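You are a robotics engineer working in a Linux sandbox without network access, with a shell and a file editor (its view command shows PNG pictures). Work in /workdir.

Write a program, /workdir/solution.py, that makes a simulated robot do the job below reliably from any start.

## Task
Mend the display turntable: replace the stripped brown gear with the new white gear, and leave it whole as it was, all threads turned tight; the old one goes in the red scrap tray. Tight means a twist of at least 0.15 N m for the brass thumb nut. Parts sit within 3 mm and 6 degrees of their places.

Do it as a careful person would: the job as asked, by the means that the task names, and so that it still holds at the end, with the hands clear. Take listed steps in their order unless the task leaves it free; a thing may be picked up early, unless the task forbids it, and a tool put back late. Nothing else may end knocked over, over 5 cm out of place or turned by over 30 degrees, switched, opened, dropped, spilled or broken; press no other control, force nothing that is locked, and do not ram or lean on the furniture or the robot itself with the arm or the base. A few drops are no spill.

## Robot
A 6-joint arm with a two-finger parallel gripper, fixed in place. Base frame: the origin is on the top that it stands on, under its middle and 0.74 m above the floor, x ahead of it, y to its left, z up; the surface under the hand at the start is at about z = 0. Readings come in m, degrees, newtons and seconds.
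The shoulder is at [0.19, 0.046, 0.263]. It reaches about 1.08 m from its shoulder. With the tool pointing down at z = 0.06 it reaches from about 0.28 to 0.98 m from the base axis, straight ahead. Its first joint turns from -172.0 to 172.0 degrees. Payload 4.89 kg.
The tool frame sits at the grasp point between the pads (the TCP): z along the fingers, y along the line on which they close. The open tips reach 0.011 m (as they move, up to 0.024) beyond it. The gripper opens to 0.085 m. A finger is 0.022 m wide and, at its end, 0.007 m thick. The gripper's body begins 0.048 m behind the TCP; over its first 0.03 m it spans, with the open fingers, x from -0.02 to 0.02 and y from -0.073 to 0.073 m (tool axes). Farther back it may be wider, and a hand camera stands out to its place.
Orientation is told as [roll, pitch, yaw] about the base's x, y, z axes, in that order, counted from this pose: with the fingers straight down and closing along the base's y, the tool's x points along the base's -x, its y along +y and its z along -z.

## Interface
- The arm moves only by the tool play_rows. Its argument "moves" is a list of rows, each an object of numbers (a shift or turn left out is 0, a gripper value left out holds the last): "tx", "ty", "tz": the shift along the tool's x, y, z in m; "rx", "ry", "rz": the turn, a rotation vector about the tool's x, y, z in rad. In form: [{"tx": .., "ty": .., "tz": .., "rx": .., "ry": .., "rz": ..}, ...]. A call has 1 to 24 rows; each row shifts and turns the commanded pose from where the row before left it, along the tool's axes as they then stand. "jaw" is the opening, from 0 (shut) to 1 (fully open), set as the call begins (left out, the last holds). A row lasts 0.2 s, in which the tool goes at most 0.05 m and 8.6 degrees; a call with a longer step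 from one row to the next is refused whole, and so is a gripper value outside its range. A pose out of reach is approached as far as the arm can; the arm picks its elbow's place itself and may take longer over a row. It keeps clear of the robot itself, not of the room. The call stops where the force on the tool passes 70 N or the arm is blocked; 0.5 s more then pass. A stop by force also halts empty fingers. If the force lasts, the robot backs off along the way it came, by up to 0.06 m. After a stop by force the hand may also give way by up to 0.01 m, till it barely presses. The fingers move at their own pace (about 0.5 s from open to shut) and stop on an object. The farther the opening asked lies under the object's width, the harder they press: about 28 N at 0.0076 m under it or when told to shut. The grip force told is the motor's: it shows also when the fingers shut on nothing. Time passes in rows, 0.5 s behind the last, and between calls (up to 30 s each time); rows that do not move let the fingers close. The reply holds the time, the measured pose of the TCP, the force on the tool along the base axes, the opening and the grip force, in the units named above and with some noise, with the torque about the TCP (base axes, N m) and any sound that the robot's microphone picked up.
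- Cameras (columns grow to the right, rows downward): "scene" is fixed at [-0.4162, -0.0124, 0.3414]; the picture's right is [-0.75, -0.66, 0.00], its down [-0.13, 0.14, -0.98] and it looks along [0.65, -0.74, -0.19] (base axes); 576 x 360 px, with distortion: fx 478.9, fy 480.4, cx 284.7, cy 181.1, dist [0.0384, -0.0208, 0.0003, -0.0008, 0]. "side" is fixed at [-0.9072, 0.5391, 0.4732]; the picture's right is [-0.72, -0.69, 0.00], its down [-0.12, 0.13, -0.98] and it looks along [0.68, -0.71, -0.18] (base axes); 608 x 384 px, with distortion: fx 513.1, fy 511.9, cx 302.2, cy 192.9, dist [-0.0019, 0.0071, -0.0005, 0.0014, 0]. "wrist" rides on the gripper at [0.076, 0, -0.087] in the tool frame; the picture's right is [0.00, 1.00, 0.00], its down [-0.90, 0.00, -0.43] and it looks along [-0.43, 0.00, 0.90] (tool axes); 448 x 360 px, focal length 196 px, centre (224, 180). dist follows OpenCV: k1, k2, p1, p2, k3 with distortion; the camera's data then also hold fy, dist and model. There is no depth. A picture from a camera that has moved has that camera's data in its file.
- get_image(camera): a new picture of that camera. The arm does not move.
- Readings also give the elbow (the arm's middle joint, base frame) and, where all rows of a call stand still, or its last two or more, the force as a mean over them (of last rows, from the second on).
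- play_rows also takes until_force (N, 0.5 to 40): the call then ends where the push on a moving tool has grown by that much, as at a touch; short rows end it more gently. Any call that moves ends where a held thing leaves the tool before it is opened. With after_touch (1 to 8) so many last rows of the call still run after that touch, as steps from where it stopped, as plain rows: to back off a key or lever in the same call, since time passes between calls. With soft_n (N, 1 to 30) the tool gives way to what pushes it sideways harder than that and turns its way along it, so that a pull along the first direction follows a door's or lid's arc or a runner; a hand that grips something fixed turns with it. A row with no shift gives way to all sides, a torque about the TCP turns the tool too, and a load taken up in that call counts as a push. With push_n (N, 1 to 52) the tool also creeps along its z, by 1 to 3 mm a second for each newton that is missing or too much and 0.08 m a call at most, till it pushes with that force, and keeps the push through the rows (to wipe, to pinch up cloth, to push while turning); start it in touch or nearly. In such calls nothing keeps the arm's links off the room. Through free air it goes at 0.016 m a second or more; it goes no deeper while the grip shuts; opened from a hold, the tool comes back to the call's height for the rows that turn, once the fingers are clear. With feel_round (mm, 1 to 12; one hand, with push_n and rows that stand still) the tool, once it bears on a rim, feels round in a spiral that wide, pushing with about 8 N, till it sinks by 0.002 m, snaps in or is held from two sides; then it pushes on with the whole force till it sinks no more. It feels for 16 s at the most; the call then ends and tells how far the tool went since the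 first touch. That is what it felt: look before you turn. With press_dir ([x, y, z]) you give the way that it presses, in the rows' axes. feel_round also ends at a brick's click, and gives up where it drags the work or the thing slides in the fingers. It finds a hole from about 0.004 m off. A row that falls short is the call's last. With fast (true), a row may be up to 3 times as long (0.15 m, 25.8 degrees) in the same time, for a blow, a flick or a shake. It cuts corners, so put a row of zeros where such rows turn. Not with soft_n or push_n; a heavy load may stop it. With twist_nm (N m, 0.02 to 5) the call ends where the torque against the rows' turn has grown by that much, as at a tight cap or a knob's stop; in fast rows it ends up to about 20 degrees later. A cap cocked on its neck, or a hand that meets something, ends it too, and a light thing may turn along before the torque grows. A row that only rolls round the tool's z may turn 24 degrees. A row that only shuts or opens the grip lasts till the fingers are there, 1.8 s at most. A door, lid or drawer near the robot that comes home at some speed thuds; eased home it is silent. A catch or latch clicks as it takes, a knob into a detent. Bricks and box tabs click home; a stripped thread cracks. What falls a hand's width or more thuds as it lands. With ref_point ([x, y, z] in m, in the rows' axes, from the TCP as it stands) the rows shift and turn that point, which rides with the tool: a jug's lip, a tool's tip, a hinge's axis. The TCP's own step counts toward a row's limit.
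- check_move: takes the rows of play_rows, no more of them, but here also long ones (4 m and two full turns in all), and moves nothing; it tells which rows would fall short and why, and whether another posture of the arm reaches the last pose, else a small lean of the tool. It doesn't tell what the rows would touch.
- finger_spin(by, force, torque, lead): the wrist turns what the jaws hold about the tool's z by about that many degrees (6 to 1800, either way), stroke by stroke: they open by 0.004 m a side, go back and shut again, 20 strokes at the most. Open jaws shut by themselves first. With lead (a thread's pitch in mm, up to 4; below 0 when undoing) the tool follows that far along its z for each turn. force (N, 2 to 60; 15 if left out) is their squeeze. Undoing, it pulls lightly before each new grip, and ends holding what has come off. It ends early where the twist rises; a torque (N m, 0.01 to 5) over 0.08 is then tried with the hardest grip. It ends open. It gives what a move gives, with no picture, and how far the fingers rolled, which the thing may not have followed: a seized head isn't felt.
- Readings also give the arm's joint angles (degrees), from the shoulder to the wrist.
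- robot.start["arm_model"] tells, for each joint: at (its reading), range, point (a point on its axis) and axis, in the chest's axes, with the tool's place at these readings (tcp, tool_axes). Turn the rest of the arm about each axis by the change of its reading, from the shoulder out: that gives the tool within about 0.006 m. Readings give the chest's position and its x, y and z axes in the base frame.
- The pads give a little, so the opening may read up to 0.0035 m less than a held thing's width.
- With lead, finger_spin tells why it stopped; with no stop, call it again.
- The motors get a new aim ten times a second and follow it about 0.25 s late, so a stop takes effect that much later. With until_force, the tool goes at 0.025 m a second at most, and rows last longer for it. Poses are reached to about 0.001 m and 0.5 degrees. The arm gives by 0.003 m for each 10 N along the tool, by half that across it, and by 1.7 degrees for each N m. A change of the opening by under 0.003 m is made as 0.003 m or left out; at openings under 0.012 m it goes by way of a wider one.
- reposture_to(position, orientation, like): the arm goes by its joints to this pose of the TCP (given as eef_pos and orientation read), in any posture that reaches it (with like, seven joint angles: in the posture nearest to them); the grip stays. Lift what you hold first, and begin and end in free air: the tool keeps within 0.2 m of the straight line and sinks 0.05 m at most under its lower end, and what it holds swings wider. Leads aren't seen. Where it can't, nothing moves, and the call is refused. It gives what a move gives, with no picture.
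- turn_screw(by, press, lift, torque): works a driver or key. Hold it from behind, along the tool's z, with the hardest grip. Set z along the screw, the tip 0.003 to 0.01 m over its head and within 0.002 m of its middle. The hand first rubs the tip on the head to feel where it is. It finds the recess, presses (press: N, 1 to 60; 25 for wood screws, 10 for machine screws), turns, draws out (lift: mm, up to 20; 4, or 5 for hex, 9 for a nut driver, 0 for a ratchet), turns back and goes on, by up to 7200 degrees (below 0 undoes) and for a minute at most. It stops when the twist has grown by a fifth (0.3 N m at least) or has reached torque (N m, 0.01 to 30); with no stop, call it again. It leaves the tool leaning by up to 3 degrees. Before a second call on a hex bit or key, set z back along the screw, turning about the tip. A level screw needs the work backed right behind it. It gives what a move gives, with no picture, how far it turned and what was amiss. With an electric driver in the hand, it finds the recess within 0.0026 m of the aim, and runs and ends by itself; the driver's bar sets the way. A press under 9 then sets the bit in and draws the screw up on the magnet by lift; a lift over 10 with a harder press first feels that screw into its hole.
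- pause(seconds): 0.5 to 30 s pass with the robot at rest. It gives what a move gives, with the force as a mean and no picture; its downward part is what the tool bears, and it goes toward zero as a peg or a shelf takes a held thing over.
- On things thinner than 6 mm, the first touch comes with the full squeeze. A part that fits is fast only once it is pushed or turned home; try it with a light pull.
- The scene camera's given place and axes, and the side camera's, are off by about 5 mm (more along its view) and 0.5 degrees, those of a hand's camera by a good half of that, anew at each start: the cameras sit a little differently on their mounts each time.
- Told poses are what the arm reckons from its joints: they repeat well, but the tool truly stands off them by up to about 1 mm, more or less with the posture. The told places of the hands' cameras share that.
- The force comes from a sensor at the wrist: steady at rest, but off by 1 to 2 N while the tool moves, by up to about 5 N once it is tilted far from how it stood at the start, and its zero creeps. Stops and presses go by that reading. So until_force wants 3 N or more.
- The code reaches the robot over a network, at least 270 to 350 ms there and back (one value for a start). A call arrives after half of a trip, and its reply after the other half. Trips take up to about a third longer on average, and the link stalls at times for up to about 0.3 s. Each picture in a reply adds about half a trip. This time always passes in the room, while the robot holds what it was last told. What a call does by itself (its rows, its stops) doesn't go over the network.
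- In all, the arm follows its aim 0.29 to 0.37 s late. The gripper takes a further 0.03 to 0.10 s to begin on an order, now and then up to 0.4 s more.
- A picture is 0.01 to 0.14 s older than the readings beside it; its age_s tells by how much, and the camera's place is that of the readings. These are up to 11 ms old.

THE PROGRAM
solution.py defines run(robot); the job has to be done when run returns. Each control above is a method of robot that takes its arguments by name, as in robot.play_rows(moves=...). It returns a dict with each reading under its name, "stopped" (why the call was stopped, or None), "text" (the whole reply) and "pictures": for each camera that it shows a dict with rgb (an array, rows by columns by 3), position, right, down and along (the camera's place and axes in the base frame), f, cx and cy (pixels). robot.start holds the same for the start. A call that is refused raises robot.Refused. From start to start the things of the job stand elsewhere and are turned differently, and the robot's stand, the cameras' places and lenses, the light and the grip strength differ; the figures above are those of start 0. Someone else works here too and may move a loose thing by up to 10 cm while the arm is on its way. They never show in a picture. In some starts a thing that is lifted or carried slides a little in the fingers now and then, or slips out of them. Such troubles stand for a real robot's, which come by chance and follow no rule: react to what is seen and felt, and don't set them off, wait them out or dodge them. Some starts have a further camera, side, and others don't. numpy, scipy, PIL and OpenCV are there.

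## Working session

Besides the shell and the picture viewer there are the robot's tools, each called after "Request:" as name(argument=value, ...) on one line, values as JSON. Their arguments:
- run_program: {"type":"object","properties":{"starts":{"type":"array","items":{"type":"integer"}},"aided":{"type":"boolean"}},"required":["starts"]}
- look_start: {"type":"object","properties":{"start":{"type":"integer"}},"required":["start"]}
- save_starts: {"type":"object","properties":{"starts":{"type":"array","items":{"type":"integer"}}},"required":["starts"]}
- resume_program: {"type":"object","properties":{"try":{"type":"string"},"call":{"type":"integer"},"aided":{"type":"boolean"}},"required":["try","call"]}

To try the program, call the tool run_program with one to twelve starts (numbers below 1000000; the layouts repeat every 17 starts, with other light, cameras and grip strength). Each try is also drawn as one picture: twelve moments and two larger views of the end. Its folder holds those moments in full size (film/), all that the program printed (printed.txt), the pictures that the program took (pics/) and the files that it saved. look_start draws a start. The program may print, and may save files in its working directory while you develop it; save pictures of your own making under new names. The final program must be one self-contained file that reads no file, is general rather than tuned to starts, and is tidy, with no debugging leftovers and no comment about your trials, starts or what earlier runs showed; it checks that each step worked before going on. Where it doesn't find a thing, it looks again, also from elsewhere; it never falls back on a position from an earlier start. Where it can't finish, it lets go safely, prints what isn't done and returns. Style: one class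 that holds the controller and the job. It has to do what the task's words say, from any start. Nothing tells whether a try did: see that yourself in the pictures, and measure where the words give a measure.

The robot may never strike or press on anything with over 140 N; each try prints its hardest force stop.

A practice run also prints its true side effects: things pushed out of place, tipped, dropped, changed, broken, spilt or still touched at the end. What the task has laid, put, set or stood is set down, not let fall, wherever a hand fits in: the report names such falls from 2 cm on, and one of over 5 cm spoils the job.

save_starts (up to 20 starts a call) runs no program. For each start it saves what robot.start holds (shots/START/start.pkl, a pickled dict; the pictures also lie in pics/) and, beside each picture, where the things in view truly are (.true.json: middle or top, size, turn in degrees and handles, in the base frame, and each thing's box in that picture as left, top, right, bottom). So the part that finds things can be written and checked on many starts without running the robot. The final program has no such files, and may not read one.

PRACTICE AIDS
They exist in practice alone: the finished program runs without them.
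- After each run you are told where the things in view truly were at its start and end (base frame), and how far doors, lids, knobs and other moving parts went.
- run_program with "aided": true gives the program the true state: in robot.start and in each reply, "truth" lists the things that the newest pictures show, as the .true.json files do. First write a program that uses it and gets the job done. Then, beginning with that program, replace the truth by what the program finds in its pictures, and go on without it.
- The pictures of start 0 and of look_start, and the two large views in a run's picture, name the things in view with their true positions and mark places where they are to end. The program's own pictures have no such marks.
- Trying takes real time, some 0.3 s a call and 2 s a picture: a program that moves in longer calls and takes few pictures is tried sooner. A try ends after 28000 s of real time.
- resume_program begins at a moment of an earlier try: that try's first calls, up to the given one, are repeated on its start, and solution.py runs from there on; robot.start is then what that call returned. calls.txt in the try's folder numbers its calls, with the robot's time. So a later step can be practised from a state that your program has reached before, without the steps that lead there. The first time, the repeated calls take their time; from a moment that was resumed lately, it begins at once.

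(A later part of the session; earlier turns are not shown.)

View /workdir/tmp/scene0.png

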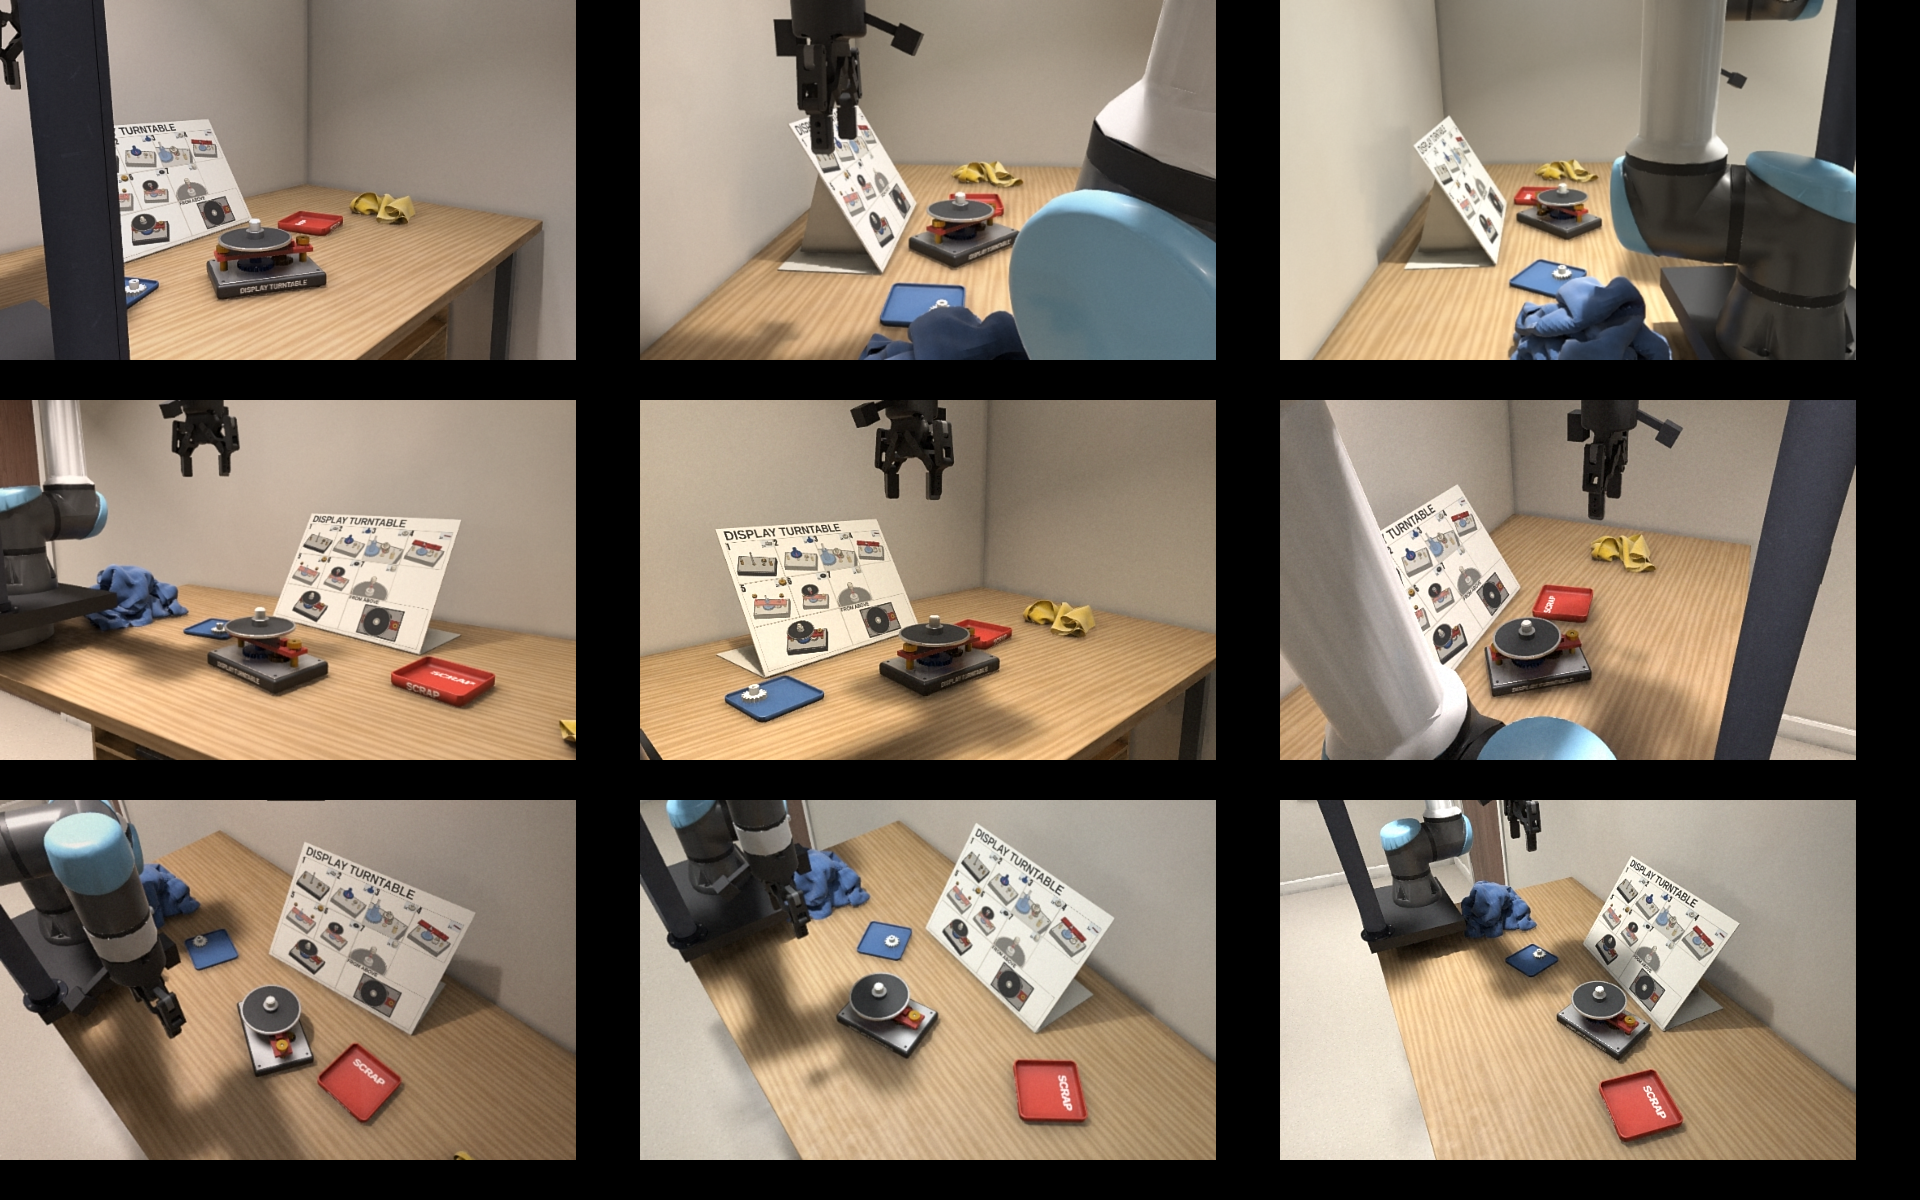

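View /workdir/tmp/scene1.png

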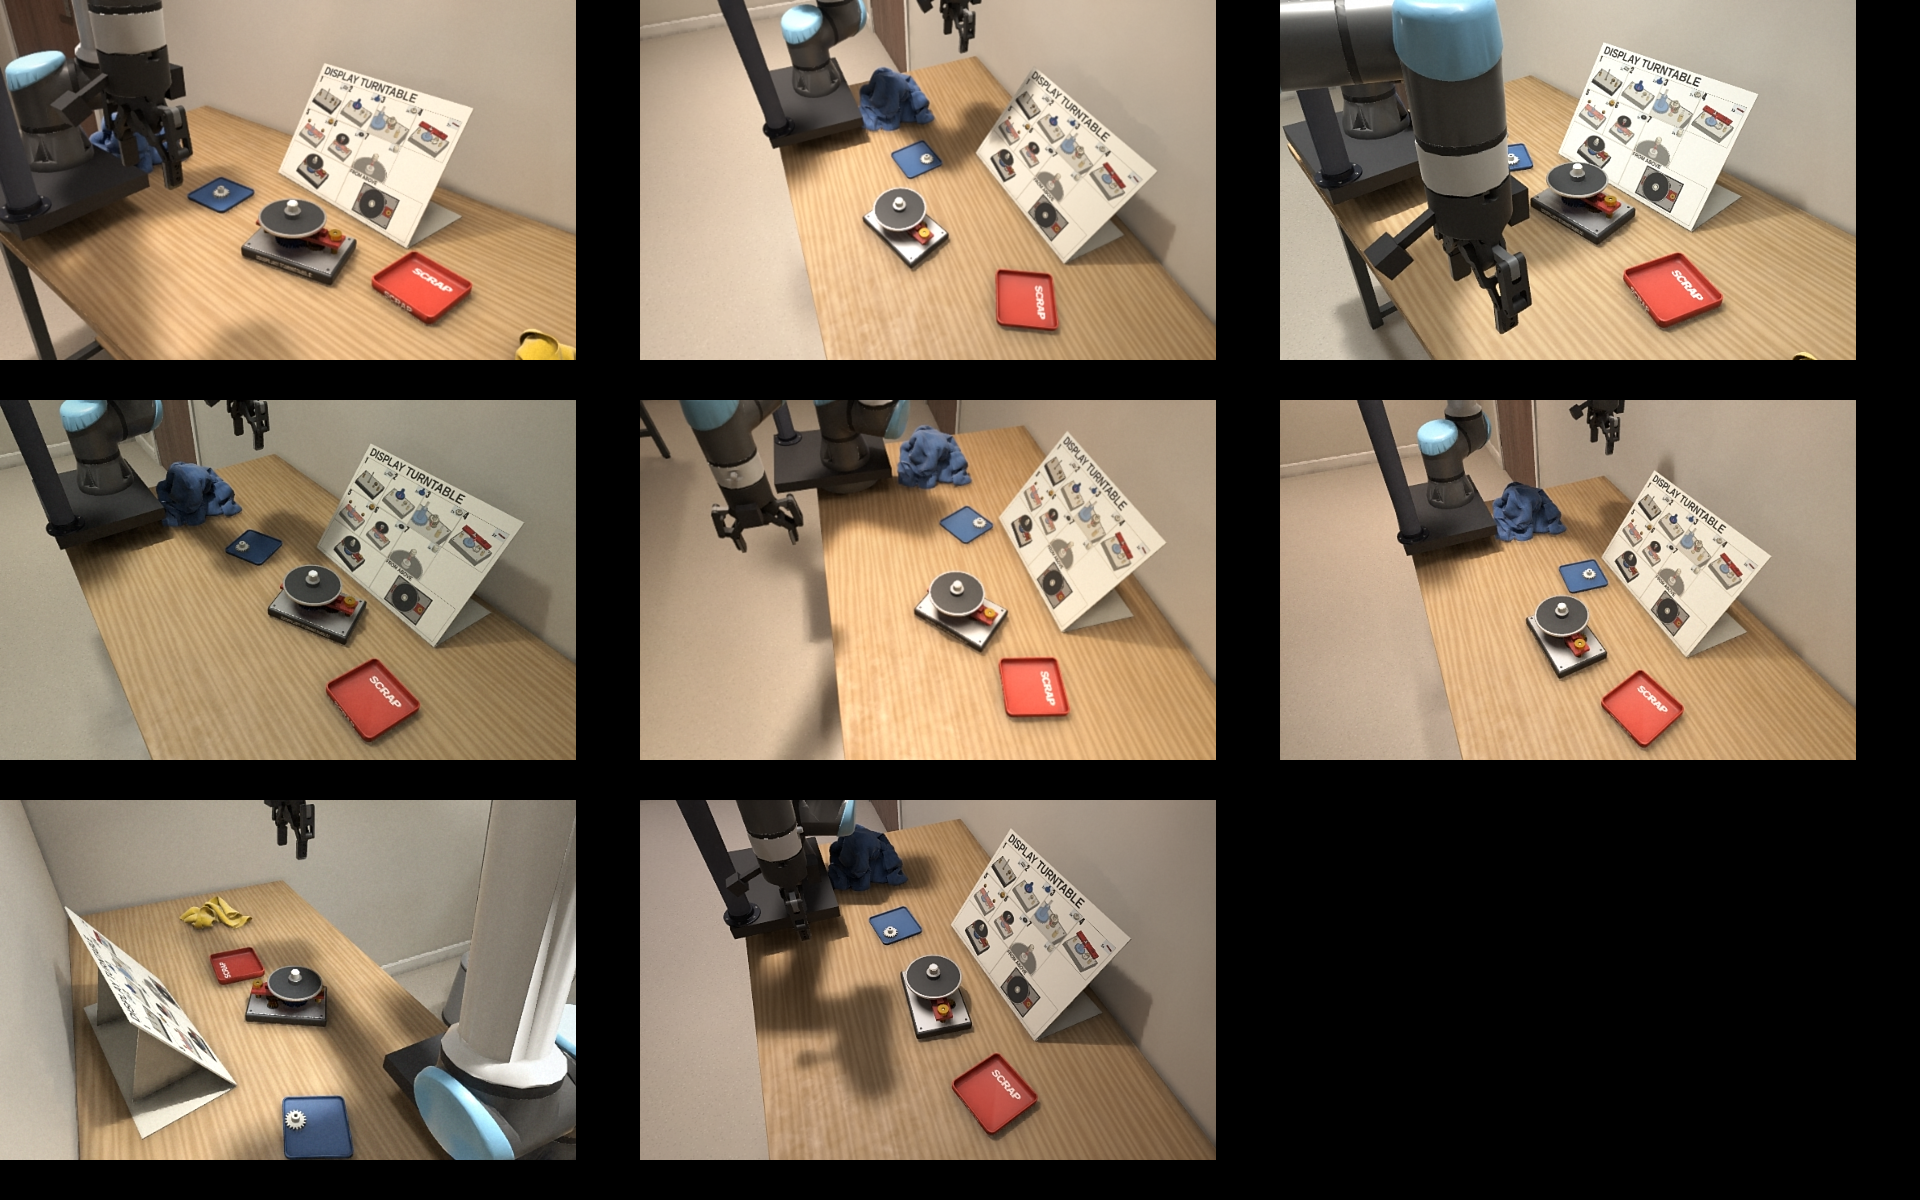

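View /workdir/tmp/wrist0.png

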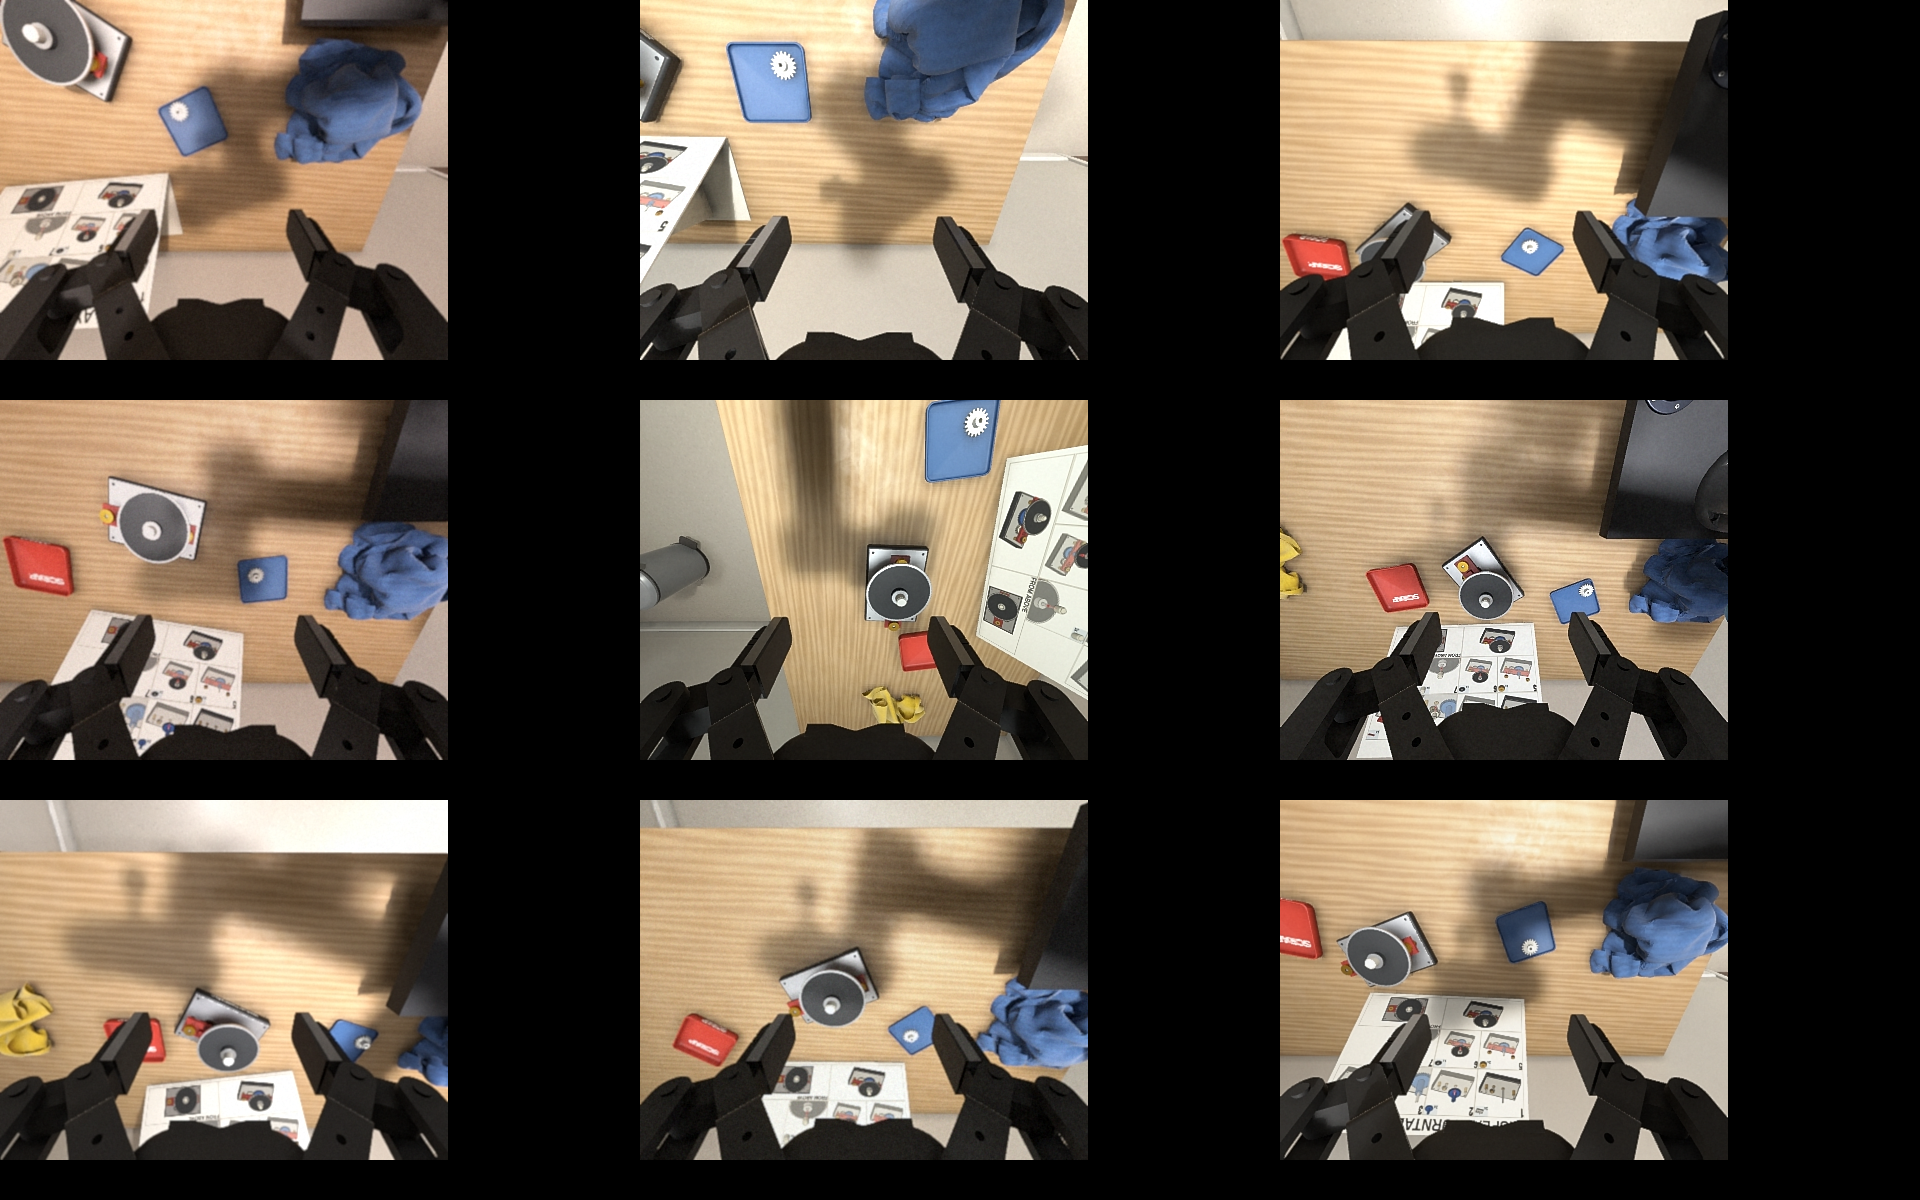

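```bash
cd /workdir; cat > lib.py <<'EOF'
import numpy as np, cv2, json
from scipy.spatial.transform import Rotation as Rot
R0=np.diag([-1.,1.,-1.])
def ori2R(o): return Rot.from_euler('xyz',o,degrees=True).as_matrix()@R0
def Rz(d): return Rot.from_euler('z',d,degrees=True).as_matrix()
def tool(yaw,pitch=0,roll=0): return ori2R([roll,pitch,yaw])
class A:
    def __init__(s,robot):
        s.r=robot; s.last=robot.start; s.n=0
        s.p=np.array(s.last['eef_pos']); s.R=ori2R(s.last['orientation'])
    def take(s,rep,quiet=False):
        s.last=rep; s.p=np.array(rep['eef_pos']); s.R=ori2R(rep['orientation'])
        if not quiet:
            print('   ',rep['t'],rep['eef_pos'],rep['orientation'],'F',rep['wrist_force'],'M',rep['moment'],'op',rep['opening'],rep['grasp_force'],'stop',rep['stopped'],'j',rep['joint angles'][-1], list(rep.get('pictures',{}) or {}))
            extra=[l for l in rep['text'].split('\n') if l.split(':')[0] not in('t','eef_pos','orientation','wrist_force','moment','opening','grasp_force','joint angles','elbow','chest position','chest axes','truth')]
            if extra: print('      ',extra)
        return rep
    def rows(s,p,R,step=0.04,ang=8,n=None):
        dp=np.array(p)-s.p; rv=Rot.from_matrix(s.R.T@R).as_rotvec()
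        n=n or max(1,int(np.ceil(max(np.linalg.norm(dp)/step,np.degrees(np.linalg.norm(rv))/ang))))
        out=[];Rc=s.R
        for i in range(n):
            t=Rc.T@dp/n; out.append(dict(tx=t[0],ty=t[1],tz=t[2],rx=rv[0]/n,ry=rv[1]/n,rz=rv[2]/n))
            Rc=Rc@Rot.from_rotvec(rv/n).as_matrix()
        return [{k:float(v) for k,v in r.items()} for r in out]
    def go(s,p,R=None,step=0.04,ang=8,**kw):
        R=s.R if R is None else R
        rows=s.rows(p,R,step,ang)
        for i in range(0,len(rows),24): rep=s.take(s.r.play_rows(moves=rows[i:i+24],**kw))
        return rep
    def jaw(s,w,n=1): return s.take(s.r.play_rows(moves=[{}]*n,jaw=float(np.clip(w/0.085,0,1))))
    def pic(s,cam='wrist'):
        rep=s.r.get_image(camera=cam); return rep
    def thing(s,name,rep=None):
        return [t for t in (rep or s.r.start)['truth'] if t['name']==name]
EOF
cat > body.py <<'EOF'
def run(robot):
    a=A(robot)
    print(robot.start.get('truth'))
    print([m for m in dir(robot) if not m.startswith('_')])
    rep=a.go([0.30,-0.58,0.33],tool(0))
    print(rep['text']); print(rep.keys())
    rep=a.pic(); print(rep.keys()); print(rep['text'])
    for y in (-0.48,-0.58,-0.68):
        a.go([0.46,y,0.23],tool(0,-30)); a.pic()
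        a.go([0.43,y,0.15],tool(0,-30)); a.pic()
        a.go([0.46,y,0.23],tool(0,-30))
    a.go([0.30,-0.58,0.25],tool(0))
    c=np.array([0.161,-0.61,0.0])
    a.go(c+[0,0,0.15],tool(-31)); a.pic()
    a.go(c+[0,0,0.15],tool(-121)); a.pic()
    a.go(c+[0,0,0.15],tool(-31));
    a.go(c+[0,0,0.15],tool(59)); a.pic()
    a.go(c+[0,0,0.2],tool(-31));
    a.go(c+Rz(-31)@[-0.12,0,0.15],tool(-31,-40)); a.pic()
    a.go(c+Rz(-31)@[-0.12,0,0.06],tool(-31,-50)); a.pic()
    a.go(c+Rz(-31)@[-0.12,0,0.2],tool(-31));
EOF
cat lib.py body.py > solution.py
```

```text
(no output)
```

Request:
run_program(starts=[0], aided=true)

```text
start 0: the program ran to its end; ended at 44 s after 31 calls; force stops 0; side effects: none; picture: runs/002_start0/film.png
truly, at the start (base frame, m): turntable base middle [0.161, -0.61, 0.054], turned -121.0 degrees; large blue gear middle [0.17, -0.596, 0.053], turned -121.0 degrees; new white gear middle [0.285, -0.42, 0.014], turned -150.0 degrees; red gear bridge middle [0.161, -0.61, 0.061], turned -121.0 degrees; turntable platter middle [0.17, -0.596, 0.087], turned -121.0 degrees; brass thumb nut middle [0.2, -0.546, 0.066], turned -121.0 degrees; brass thumb nut middle [0.123, -0.673, 0.066], turned -121.0 degrees; white spindle cap middle [0.17, -0.596, 0.106], turned -121.0 degrees; stripped brown gear middle [0.145, -0.64, 0.039], turned -121.0 degrees; red scrap tray top [0.311, -0.934, 0.004], turned -76.0 degrees; blue spares tray middle [0.31, -0.39, 0.006], turned -66.0 degrees; blue t-shirt middle [0.287, -0.092, 0.046], its own corners (two of the hem, then the upper outer ends) [[0.293, -0.065, 0.046], [0.195, -0.104, 0.001], [0.272, -0.066, 0.001], [0.353, -0.207, 0.001]], the middle of its top edge [0.277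, -0.123, 0.008], 12% lying open
truly, at the end (base frame, m): turntable base middle [0.161, -0.61, 0.054], turned -121.0 degrees; large blue gear middle [0.17, -0.596, 0.053], turned -121.0 degrees; new white gear middle [0.285, -0.42, 0.014], turned -150.0 degrees; red gear bridge middle [0.161, -0.61, 0.061], turned -121.0 degrees; turntable platter middle [0.17, -0.596, 0.087], turned -121.0 degrees; brass thumb nut middle [0.2, -0.546, 0.066], turned -121.0 degrees; brass thumb nut middle [0.123, -0.673, 0.066], turned -121.0 degrees; white spindle cap middle [0.17, -0.596, 0.106], turned -121.0 degrees; stripped brown gear middle [0.145, -0.64, 0.039], turned -121.0 degrees; red scrap tray top [0.311, -0.934, 0.004], turned -76.0 degrees; blue spares tray middle [0.31, -0.39, 0.006], turned -66.0 degrees
.0, -90.0]"]
    18.0 [0.4299, -0.6799, 0.1505] [-0.1, -30.2, 0.2] F [-0.3, -0.3, 0.4] M [0.03, 0.02, -0.01] op 0.0851 0.0 stop None j -79.3 []
       ["joints allow a turn about the tool's z of: [250.0, -90.0]"]
    20.0 [0.4602, -0.6798, 0.2302] [-0.1, -30.0, 0.1] F [-0.2, 0.0, -0.4] M [-0.01, -0.06, -0.03] op 0.0851 0.1 stop None j -76.5 []
       ["joints allow a turn about the tool's z of: [250.0, -100.0]"]
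    21.9 [0.2999, -0.5794, 0.2499] [-0.4, -0.3, -0.4] F [-0.9, -0.1, 0.0] M [0.02, -0.15, -0.04] op 0.0851 0.1 stop None j -79.5 []
       ["joints allow a turn about the tool's z of: [250.0, -90.0]"]
    24.0 [0.1606, -0.6093, 0.1508] [0.0, 0.2, -30.9] F [0.4, -0.1, 0.0] M [-0.01, 0.06, -0.01] op 0.0851 0.2 stop None j -62.2 []
       ["joints allow a turn about the tool's z of: [230.0, -110.0]"]
    27.8 [0.1618, -0.6102, 0.1498] [-0.2, 0.3, -121.0] F [-0.3, -0.8, 0.5] M [0.1, -0.04, -0.01] op 0.0851 0.1 stop None j 27.9 []
       ["joints allow a turn about the tool's z of: [140.0, -200.0]"]
    31.6 [0.1606, -0.6103, 0.1499] [-0.1, 0.3, -31.0] F [-0.9, -0.1, 0.5] M [-0.01, -0.13, -0.01] op 0.0851 0.0 stop None j -62.0 []
       ["joints allow a turn about the tool's z of: [230.0, -110.0]"]
    34.9 [0.1608, -0.6102, 0.1496] [0.0, 0.2, 59.1] F [-0.4, -0.9, -0.1] M [0.09, -0.07, -0.02] op 0.0851 0.0 stop None j -152.2 []
       ["joints allow a turn about the tool's z of: [320.0, -20.0]"]
    38.7 [0.1606, -0.61, 0.1997] [0.0, -0.2, -31.3] F [-0.1, -0.2, -0.7] M [0.02, -0.04, -0.03] op 0.0851 0.0 stop None j -61.9 []
       ["joints allow a turn about the tool's z of: [230.0, -110.0]"]
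    40.5 [0.1009, -0.5747, 0.1712] [0.2, -23.3, -31.2] F [-1.1, -0.4, 0.0] M [0.05, -0.14, 0.05] op 0.0851 0.0 stop None j -77.1 []
       ["out of reach, approached as far as the arm can: row 4 (row 4: the arm would meet the robot's body; short by 0.026 m and 8.0 degrees)", "joints allow a turn about the tool's z of: [250.0, -90.0]"]
    42.1 [0.1009, -0.5747, 0.1712] [0.3, -23.2, -31.2] F [-1.0, -0.1, 0.1] M [0.02, -0.11, 0.03] op 0.0851 0.0 stop None j -77.1 []
       ["out of reach, approached as far as the arm can: row 1 (row 1: the arm would meet the robot's body; short by 0.031 m and 7.0 degrees)", "joints allow a turn about the tool's z of: [250.0, -90.0]"]
    44.1 [0.0576, -0.5475, 0.1997] [-0.2, -0.2, -30.9] F [-0.2, -0.3, 0.1] M [0.04, -0.04, -0.02] op 0.0851 0.1 stop None j -73.6 []
       ["joints allow a turn about the tool's z of: [240.0, -100.0]"]
```

```bash
cd /workdir; ls runs/002_start0 runs/002_start0/pics runs/002_start0/film; head -c 5000 runs/002_start0/printed.txt | tail -c 3200; cat runs/002_start0/calls.txt | head -8
cat > mont.py <<'EOF'
import sys
from PIL import Image, ImageDraw
def mont(files,out,cols=3,scale=1.0,crop=None):
    ims=[Image.open(f).convert('RGB') for f in files]
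    if crop: ims=[i.crop(crop) for i in ims]
    ims=[i.resize((int(i.width*scale),int(i.height*scale)),Image.LANCZOS) for i in ims]
    w=max(i.width for i in ims);h=max(i.height for i in ims)
    W=Image.new('RGB',(cols*w,((len(ims)+cols-1)//cols)*h))
    for k,i in enumerate(ims):
        ImageDraw.Draw(i).text((2,2),files[k].split('/')[-1],fill=(0,255,0))
        W.paste(i,((k%cols)*w,(k//cols)*h))
    W.save(out)
if __name__=='__main__':
    mont(sys.argv[4:],sys.argv[1],int(sys.argv[2]),float(sys.argv[3]))
EOF
```

```text
runs/002_start0:
calls.txt
film
film.png
pics
printed.txt
solution.py

runs/002_start0/film:
00_0s.png
01_5s.png
02_5s.png
03_10s.png
04_16s.png
05_22s.png
06_22s.png
07_28s.png
08_35s.png
09_40s.png
10_40s.png
11_44s.png

runs/002_start0/pics:
000_scene.json
000_scene.png
000_side.json
000_side.png
000_wrist.json
000_wrist.png
002_wrist.json
002_wrist.png
004_wrist.json
004_wrist.png
007_wrist.json
007_wrist.png
011_wrist.json
011_wrist.png
013_wrist.json
013_wrist.png
017_wrist.json
017_wrist.png
019_wrist.json
019_wrist.png
024_wrist.json
024_wrist.png
027_wrist.json
027_wrist.png
031_wrist.json
031_wrist.png
035_wrist.json
035_wrist.png
037_wrist.json
037_wrist.png
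], [0.195, -0.104, 0.001], [0.272, -0.066, 0.001], [0.353, -0.207, 0.001]], 'lies_open': 0.12, 'neck': [0.277, -0.123, 0.008]}]
['Refused', 'start']
    2.2 [0.3001, -0.58, 0.3299] [0.2, 0.1, 0.1] F [-0.3, 0.2, 0.3] M [-0.04, -0.06, 0.0] op 0.0851 0.0 stop None j -80.0 []
       ["joints allow a turn about the tool's z of: [250.0, -90.0]"]
t: 2.2
eef_pos: [0.3001, -0.58, 0.3299]
orientation: [0.2, 0.1, 0.1]
wrist_force: [-0.3, 0.2, 0.3]
moment: [-0.04, -0.06, 0.0]
opening: 0.0851
grasp_force: 0.0
joint angles: [-79.8, 18.3, 0.0, 85.6, 103.7, 90.0, -80.0]
elbow: [0.0899, -0.13, 0.667]
joints allow a turn about the tool's z of: [250.0, -90.0]
chest position: [0.0, -0.0001, 0.263]
chest axes: [[1.0, -0.0001, 0.0], [0.0001, 1.0, 0.0], [0.0, 0.0, 1.0]]
dict_keys(['stopped', 'text', 't', 'eef_pos', 'orientation', 'wrist_force', 'moment', 'opening', 'grasp_force', 'joint angles', 'elbow', "joints allow a turn about the tool's z of", 'chest position', 'chest axes', 'truth', 'pictures'])
dict_keys(['stopped', 'text', 'taken', 'truth', 'pictures'])
taken
    4.8 [0.4608, -0.4807, 0.2304] [-0.2, -29.8, 0.1] F [-1.0, 0.0, -0.2] M [-0.01, -0.11, -0.02] op 0.0851 0.1 stop None j -71.3 []
       ["joints allow a turn about the tool's z of: [240.0, -100.0]"]
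    6.8 [0.4303, -0.4794, 0.1497] [-0.1, -30.6, 0.1] F [-0.6, 0.5, 0.2] M [-0.08, -0.05, -0.06] op 0.0851 0.1 stop None j -75.2 []
       ["joints allow a turn about the tool's z of: [250.0, -100.0]"]
    8.8 [0.4595, -0.48, 0.2299] [0.0, -29.7, 0.0] F [-0.5, 0.2, -0.2] M [-0.06, -0.08, -0.05] op 0.0851 0.0 stop None j -71.4 []
       ["joints allow a turn about the tool's z of: [240.0, -100.0]"]
    10.3 [0.4605, -0.5806, 0.2297] [0.2, -29.8, 0.0] F [-0.3, 0.1, 0.1] M [-0.05, 0.01, -0.04] op 0.0851 0.1 stop None j -74.4 []
       ["joints allow a turn about the tool's z of: [250.0, -100.0]"]
    12.5 [0.4301, -0.5801, 0.1495] [-0.3, -30.2, -0.2] F [-1.1, 0.2, 0.0] M [-0.03, -0.11, -0.03] op 0.0851 0.0 stop None j -77.0 []
       ["joints allow a turn about the tool's z of: [250.0, -90.0]"]
    14.5 [0.4599, -0.5794, 0.2305] [-0.2, -30.1, 0.1] F [-1.0, 0.4, -0.6] M [-0.07, -0.16, -0.09] op 0.0851 0.0 stop None j -74.4 []
       ["joints allow a turn about the tool's z of: [250.0, -100.0]"]
    16.0 [0.4606, -0.6807, 0.2292] [0.5, -29.8, -0.1] F [-0.4, 0.1, 0.1] M [-0.03, -0.03, -0.04] op 0.0851 0.0 stop None j -76.6 []
       ["joints allow a turn about the tool's z of: [250.0, -90.0]"]
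    18.0 [0.4299, -0.6799, 0.1505] [-0.1, -30.2, 0.2] F [-0.3, -0.3, 0.4] M [0.03, 0.02, -0.01] op 0.0851 0.0 stop None j -79.3 []
       ["joints allow a turn about the tool's z of: [250.0, -90.0]"]
    20.0 [0.4602, -0.6798, 0.2302] [-0.1, -30.0, 0.1] F [-0.2, 0.0, -0.4] M [-0.01, -0.06, -0.03] op 0.0851 0.1 stop None j -76.5 []
       ["joints allow a turn about the tool's z of: [250.0, -100.0]"]
    21.9 [0.2999, -0.5794, 0.2499] [-0.4, -0.3, -0.4] F [-0.9, -0.1, 0.0] M [0.02, -0.15, -0.04] op 0.0851 0.1 stop None j -79.5 []
       ["joints allow a turn about the tool's z of: [250.0, -90.0]"]
    24.0 [0.1606, -0.6093, 0.1508] [0.0, 0.2, -30.9] F [0.4, -0.1, 0.0] M [-0.01, 0.06, -0.01] op 0.0851 0.2 stop None j -62.2 1 2.2 s play_rows
2 2.5 s get_image
3 4.8 s play_rows
4 5.2 s get_image
5 6.8 s play_rows
6 7.2 s get_image
7 8.8 s play_rows
8 10.3 s play_rows
```

```bash
cd /workdir/runs/002_start0/pics; python3 -c "
import sys; sys.path.insert(0,'/workdir')
from mont import mont
mont([f'{n:03d}_wrist.png' for n in (4,7,11,13,17,19)],'/workdir/tmp/a.png',2,2.1,(0,0,448,260))
mont([f'{n:03d}_wrist.png' for n in (24,27,31,35)],'/workdir/tmp/b.png',2,2)
"
```

```text
(no output)
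```

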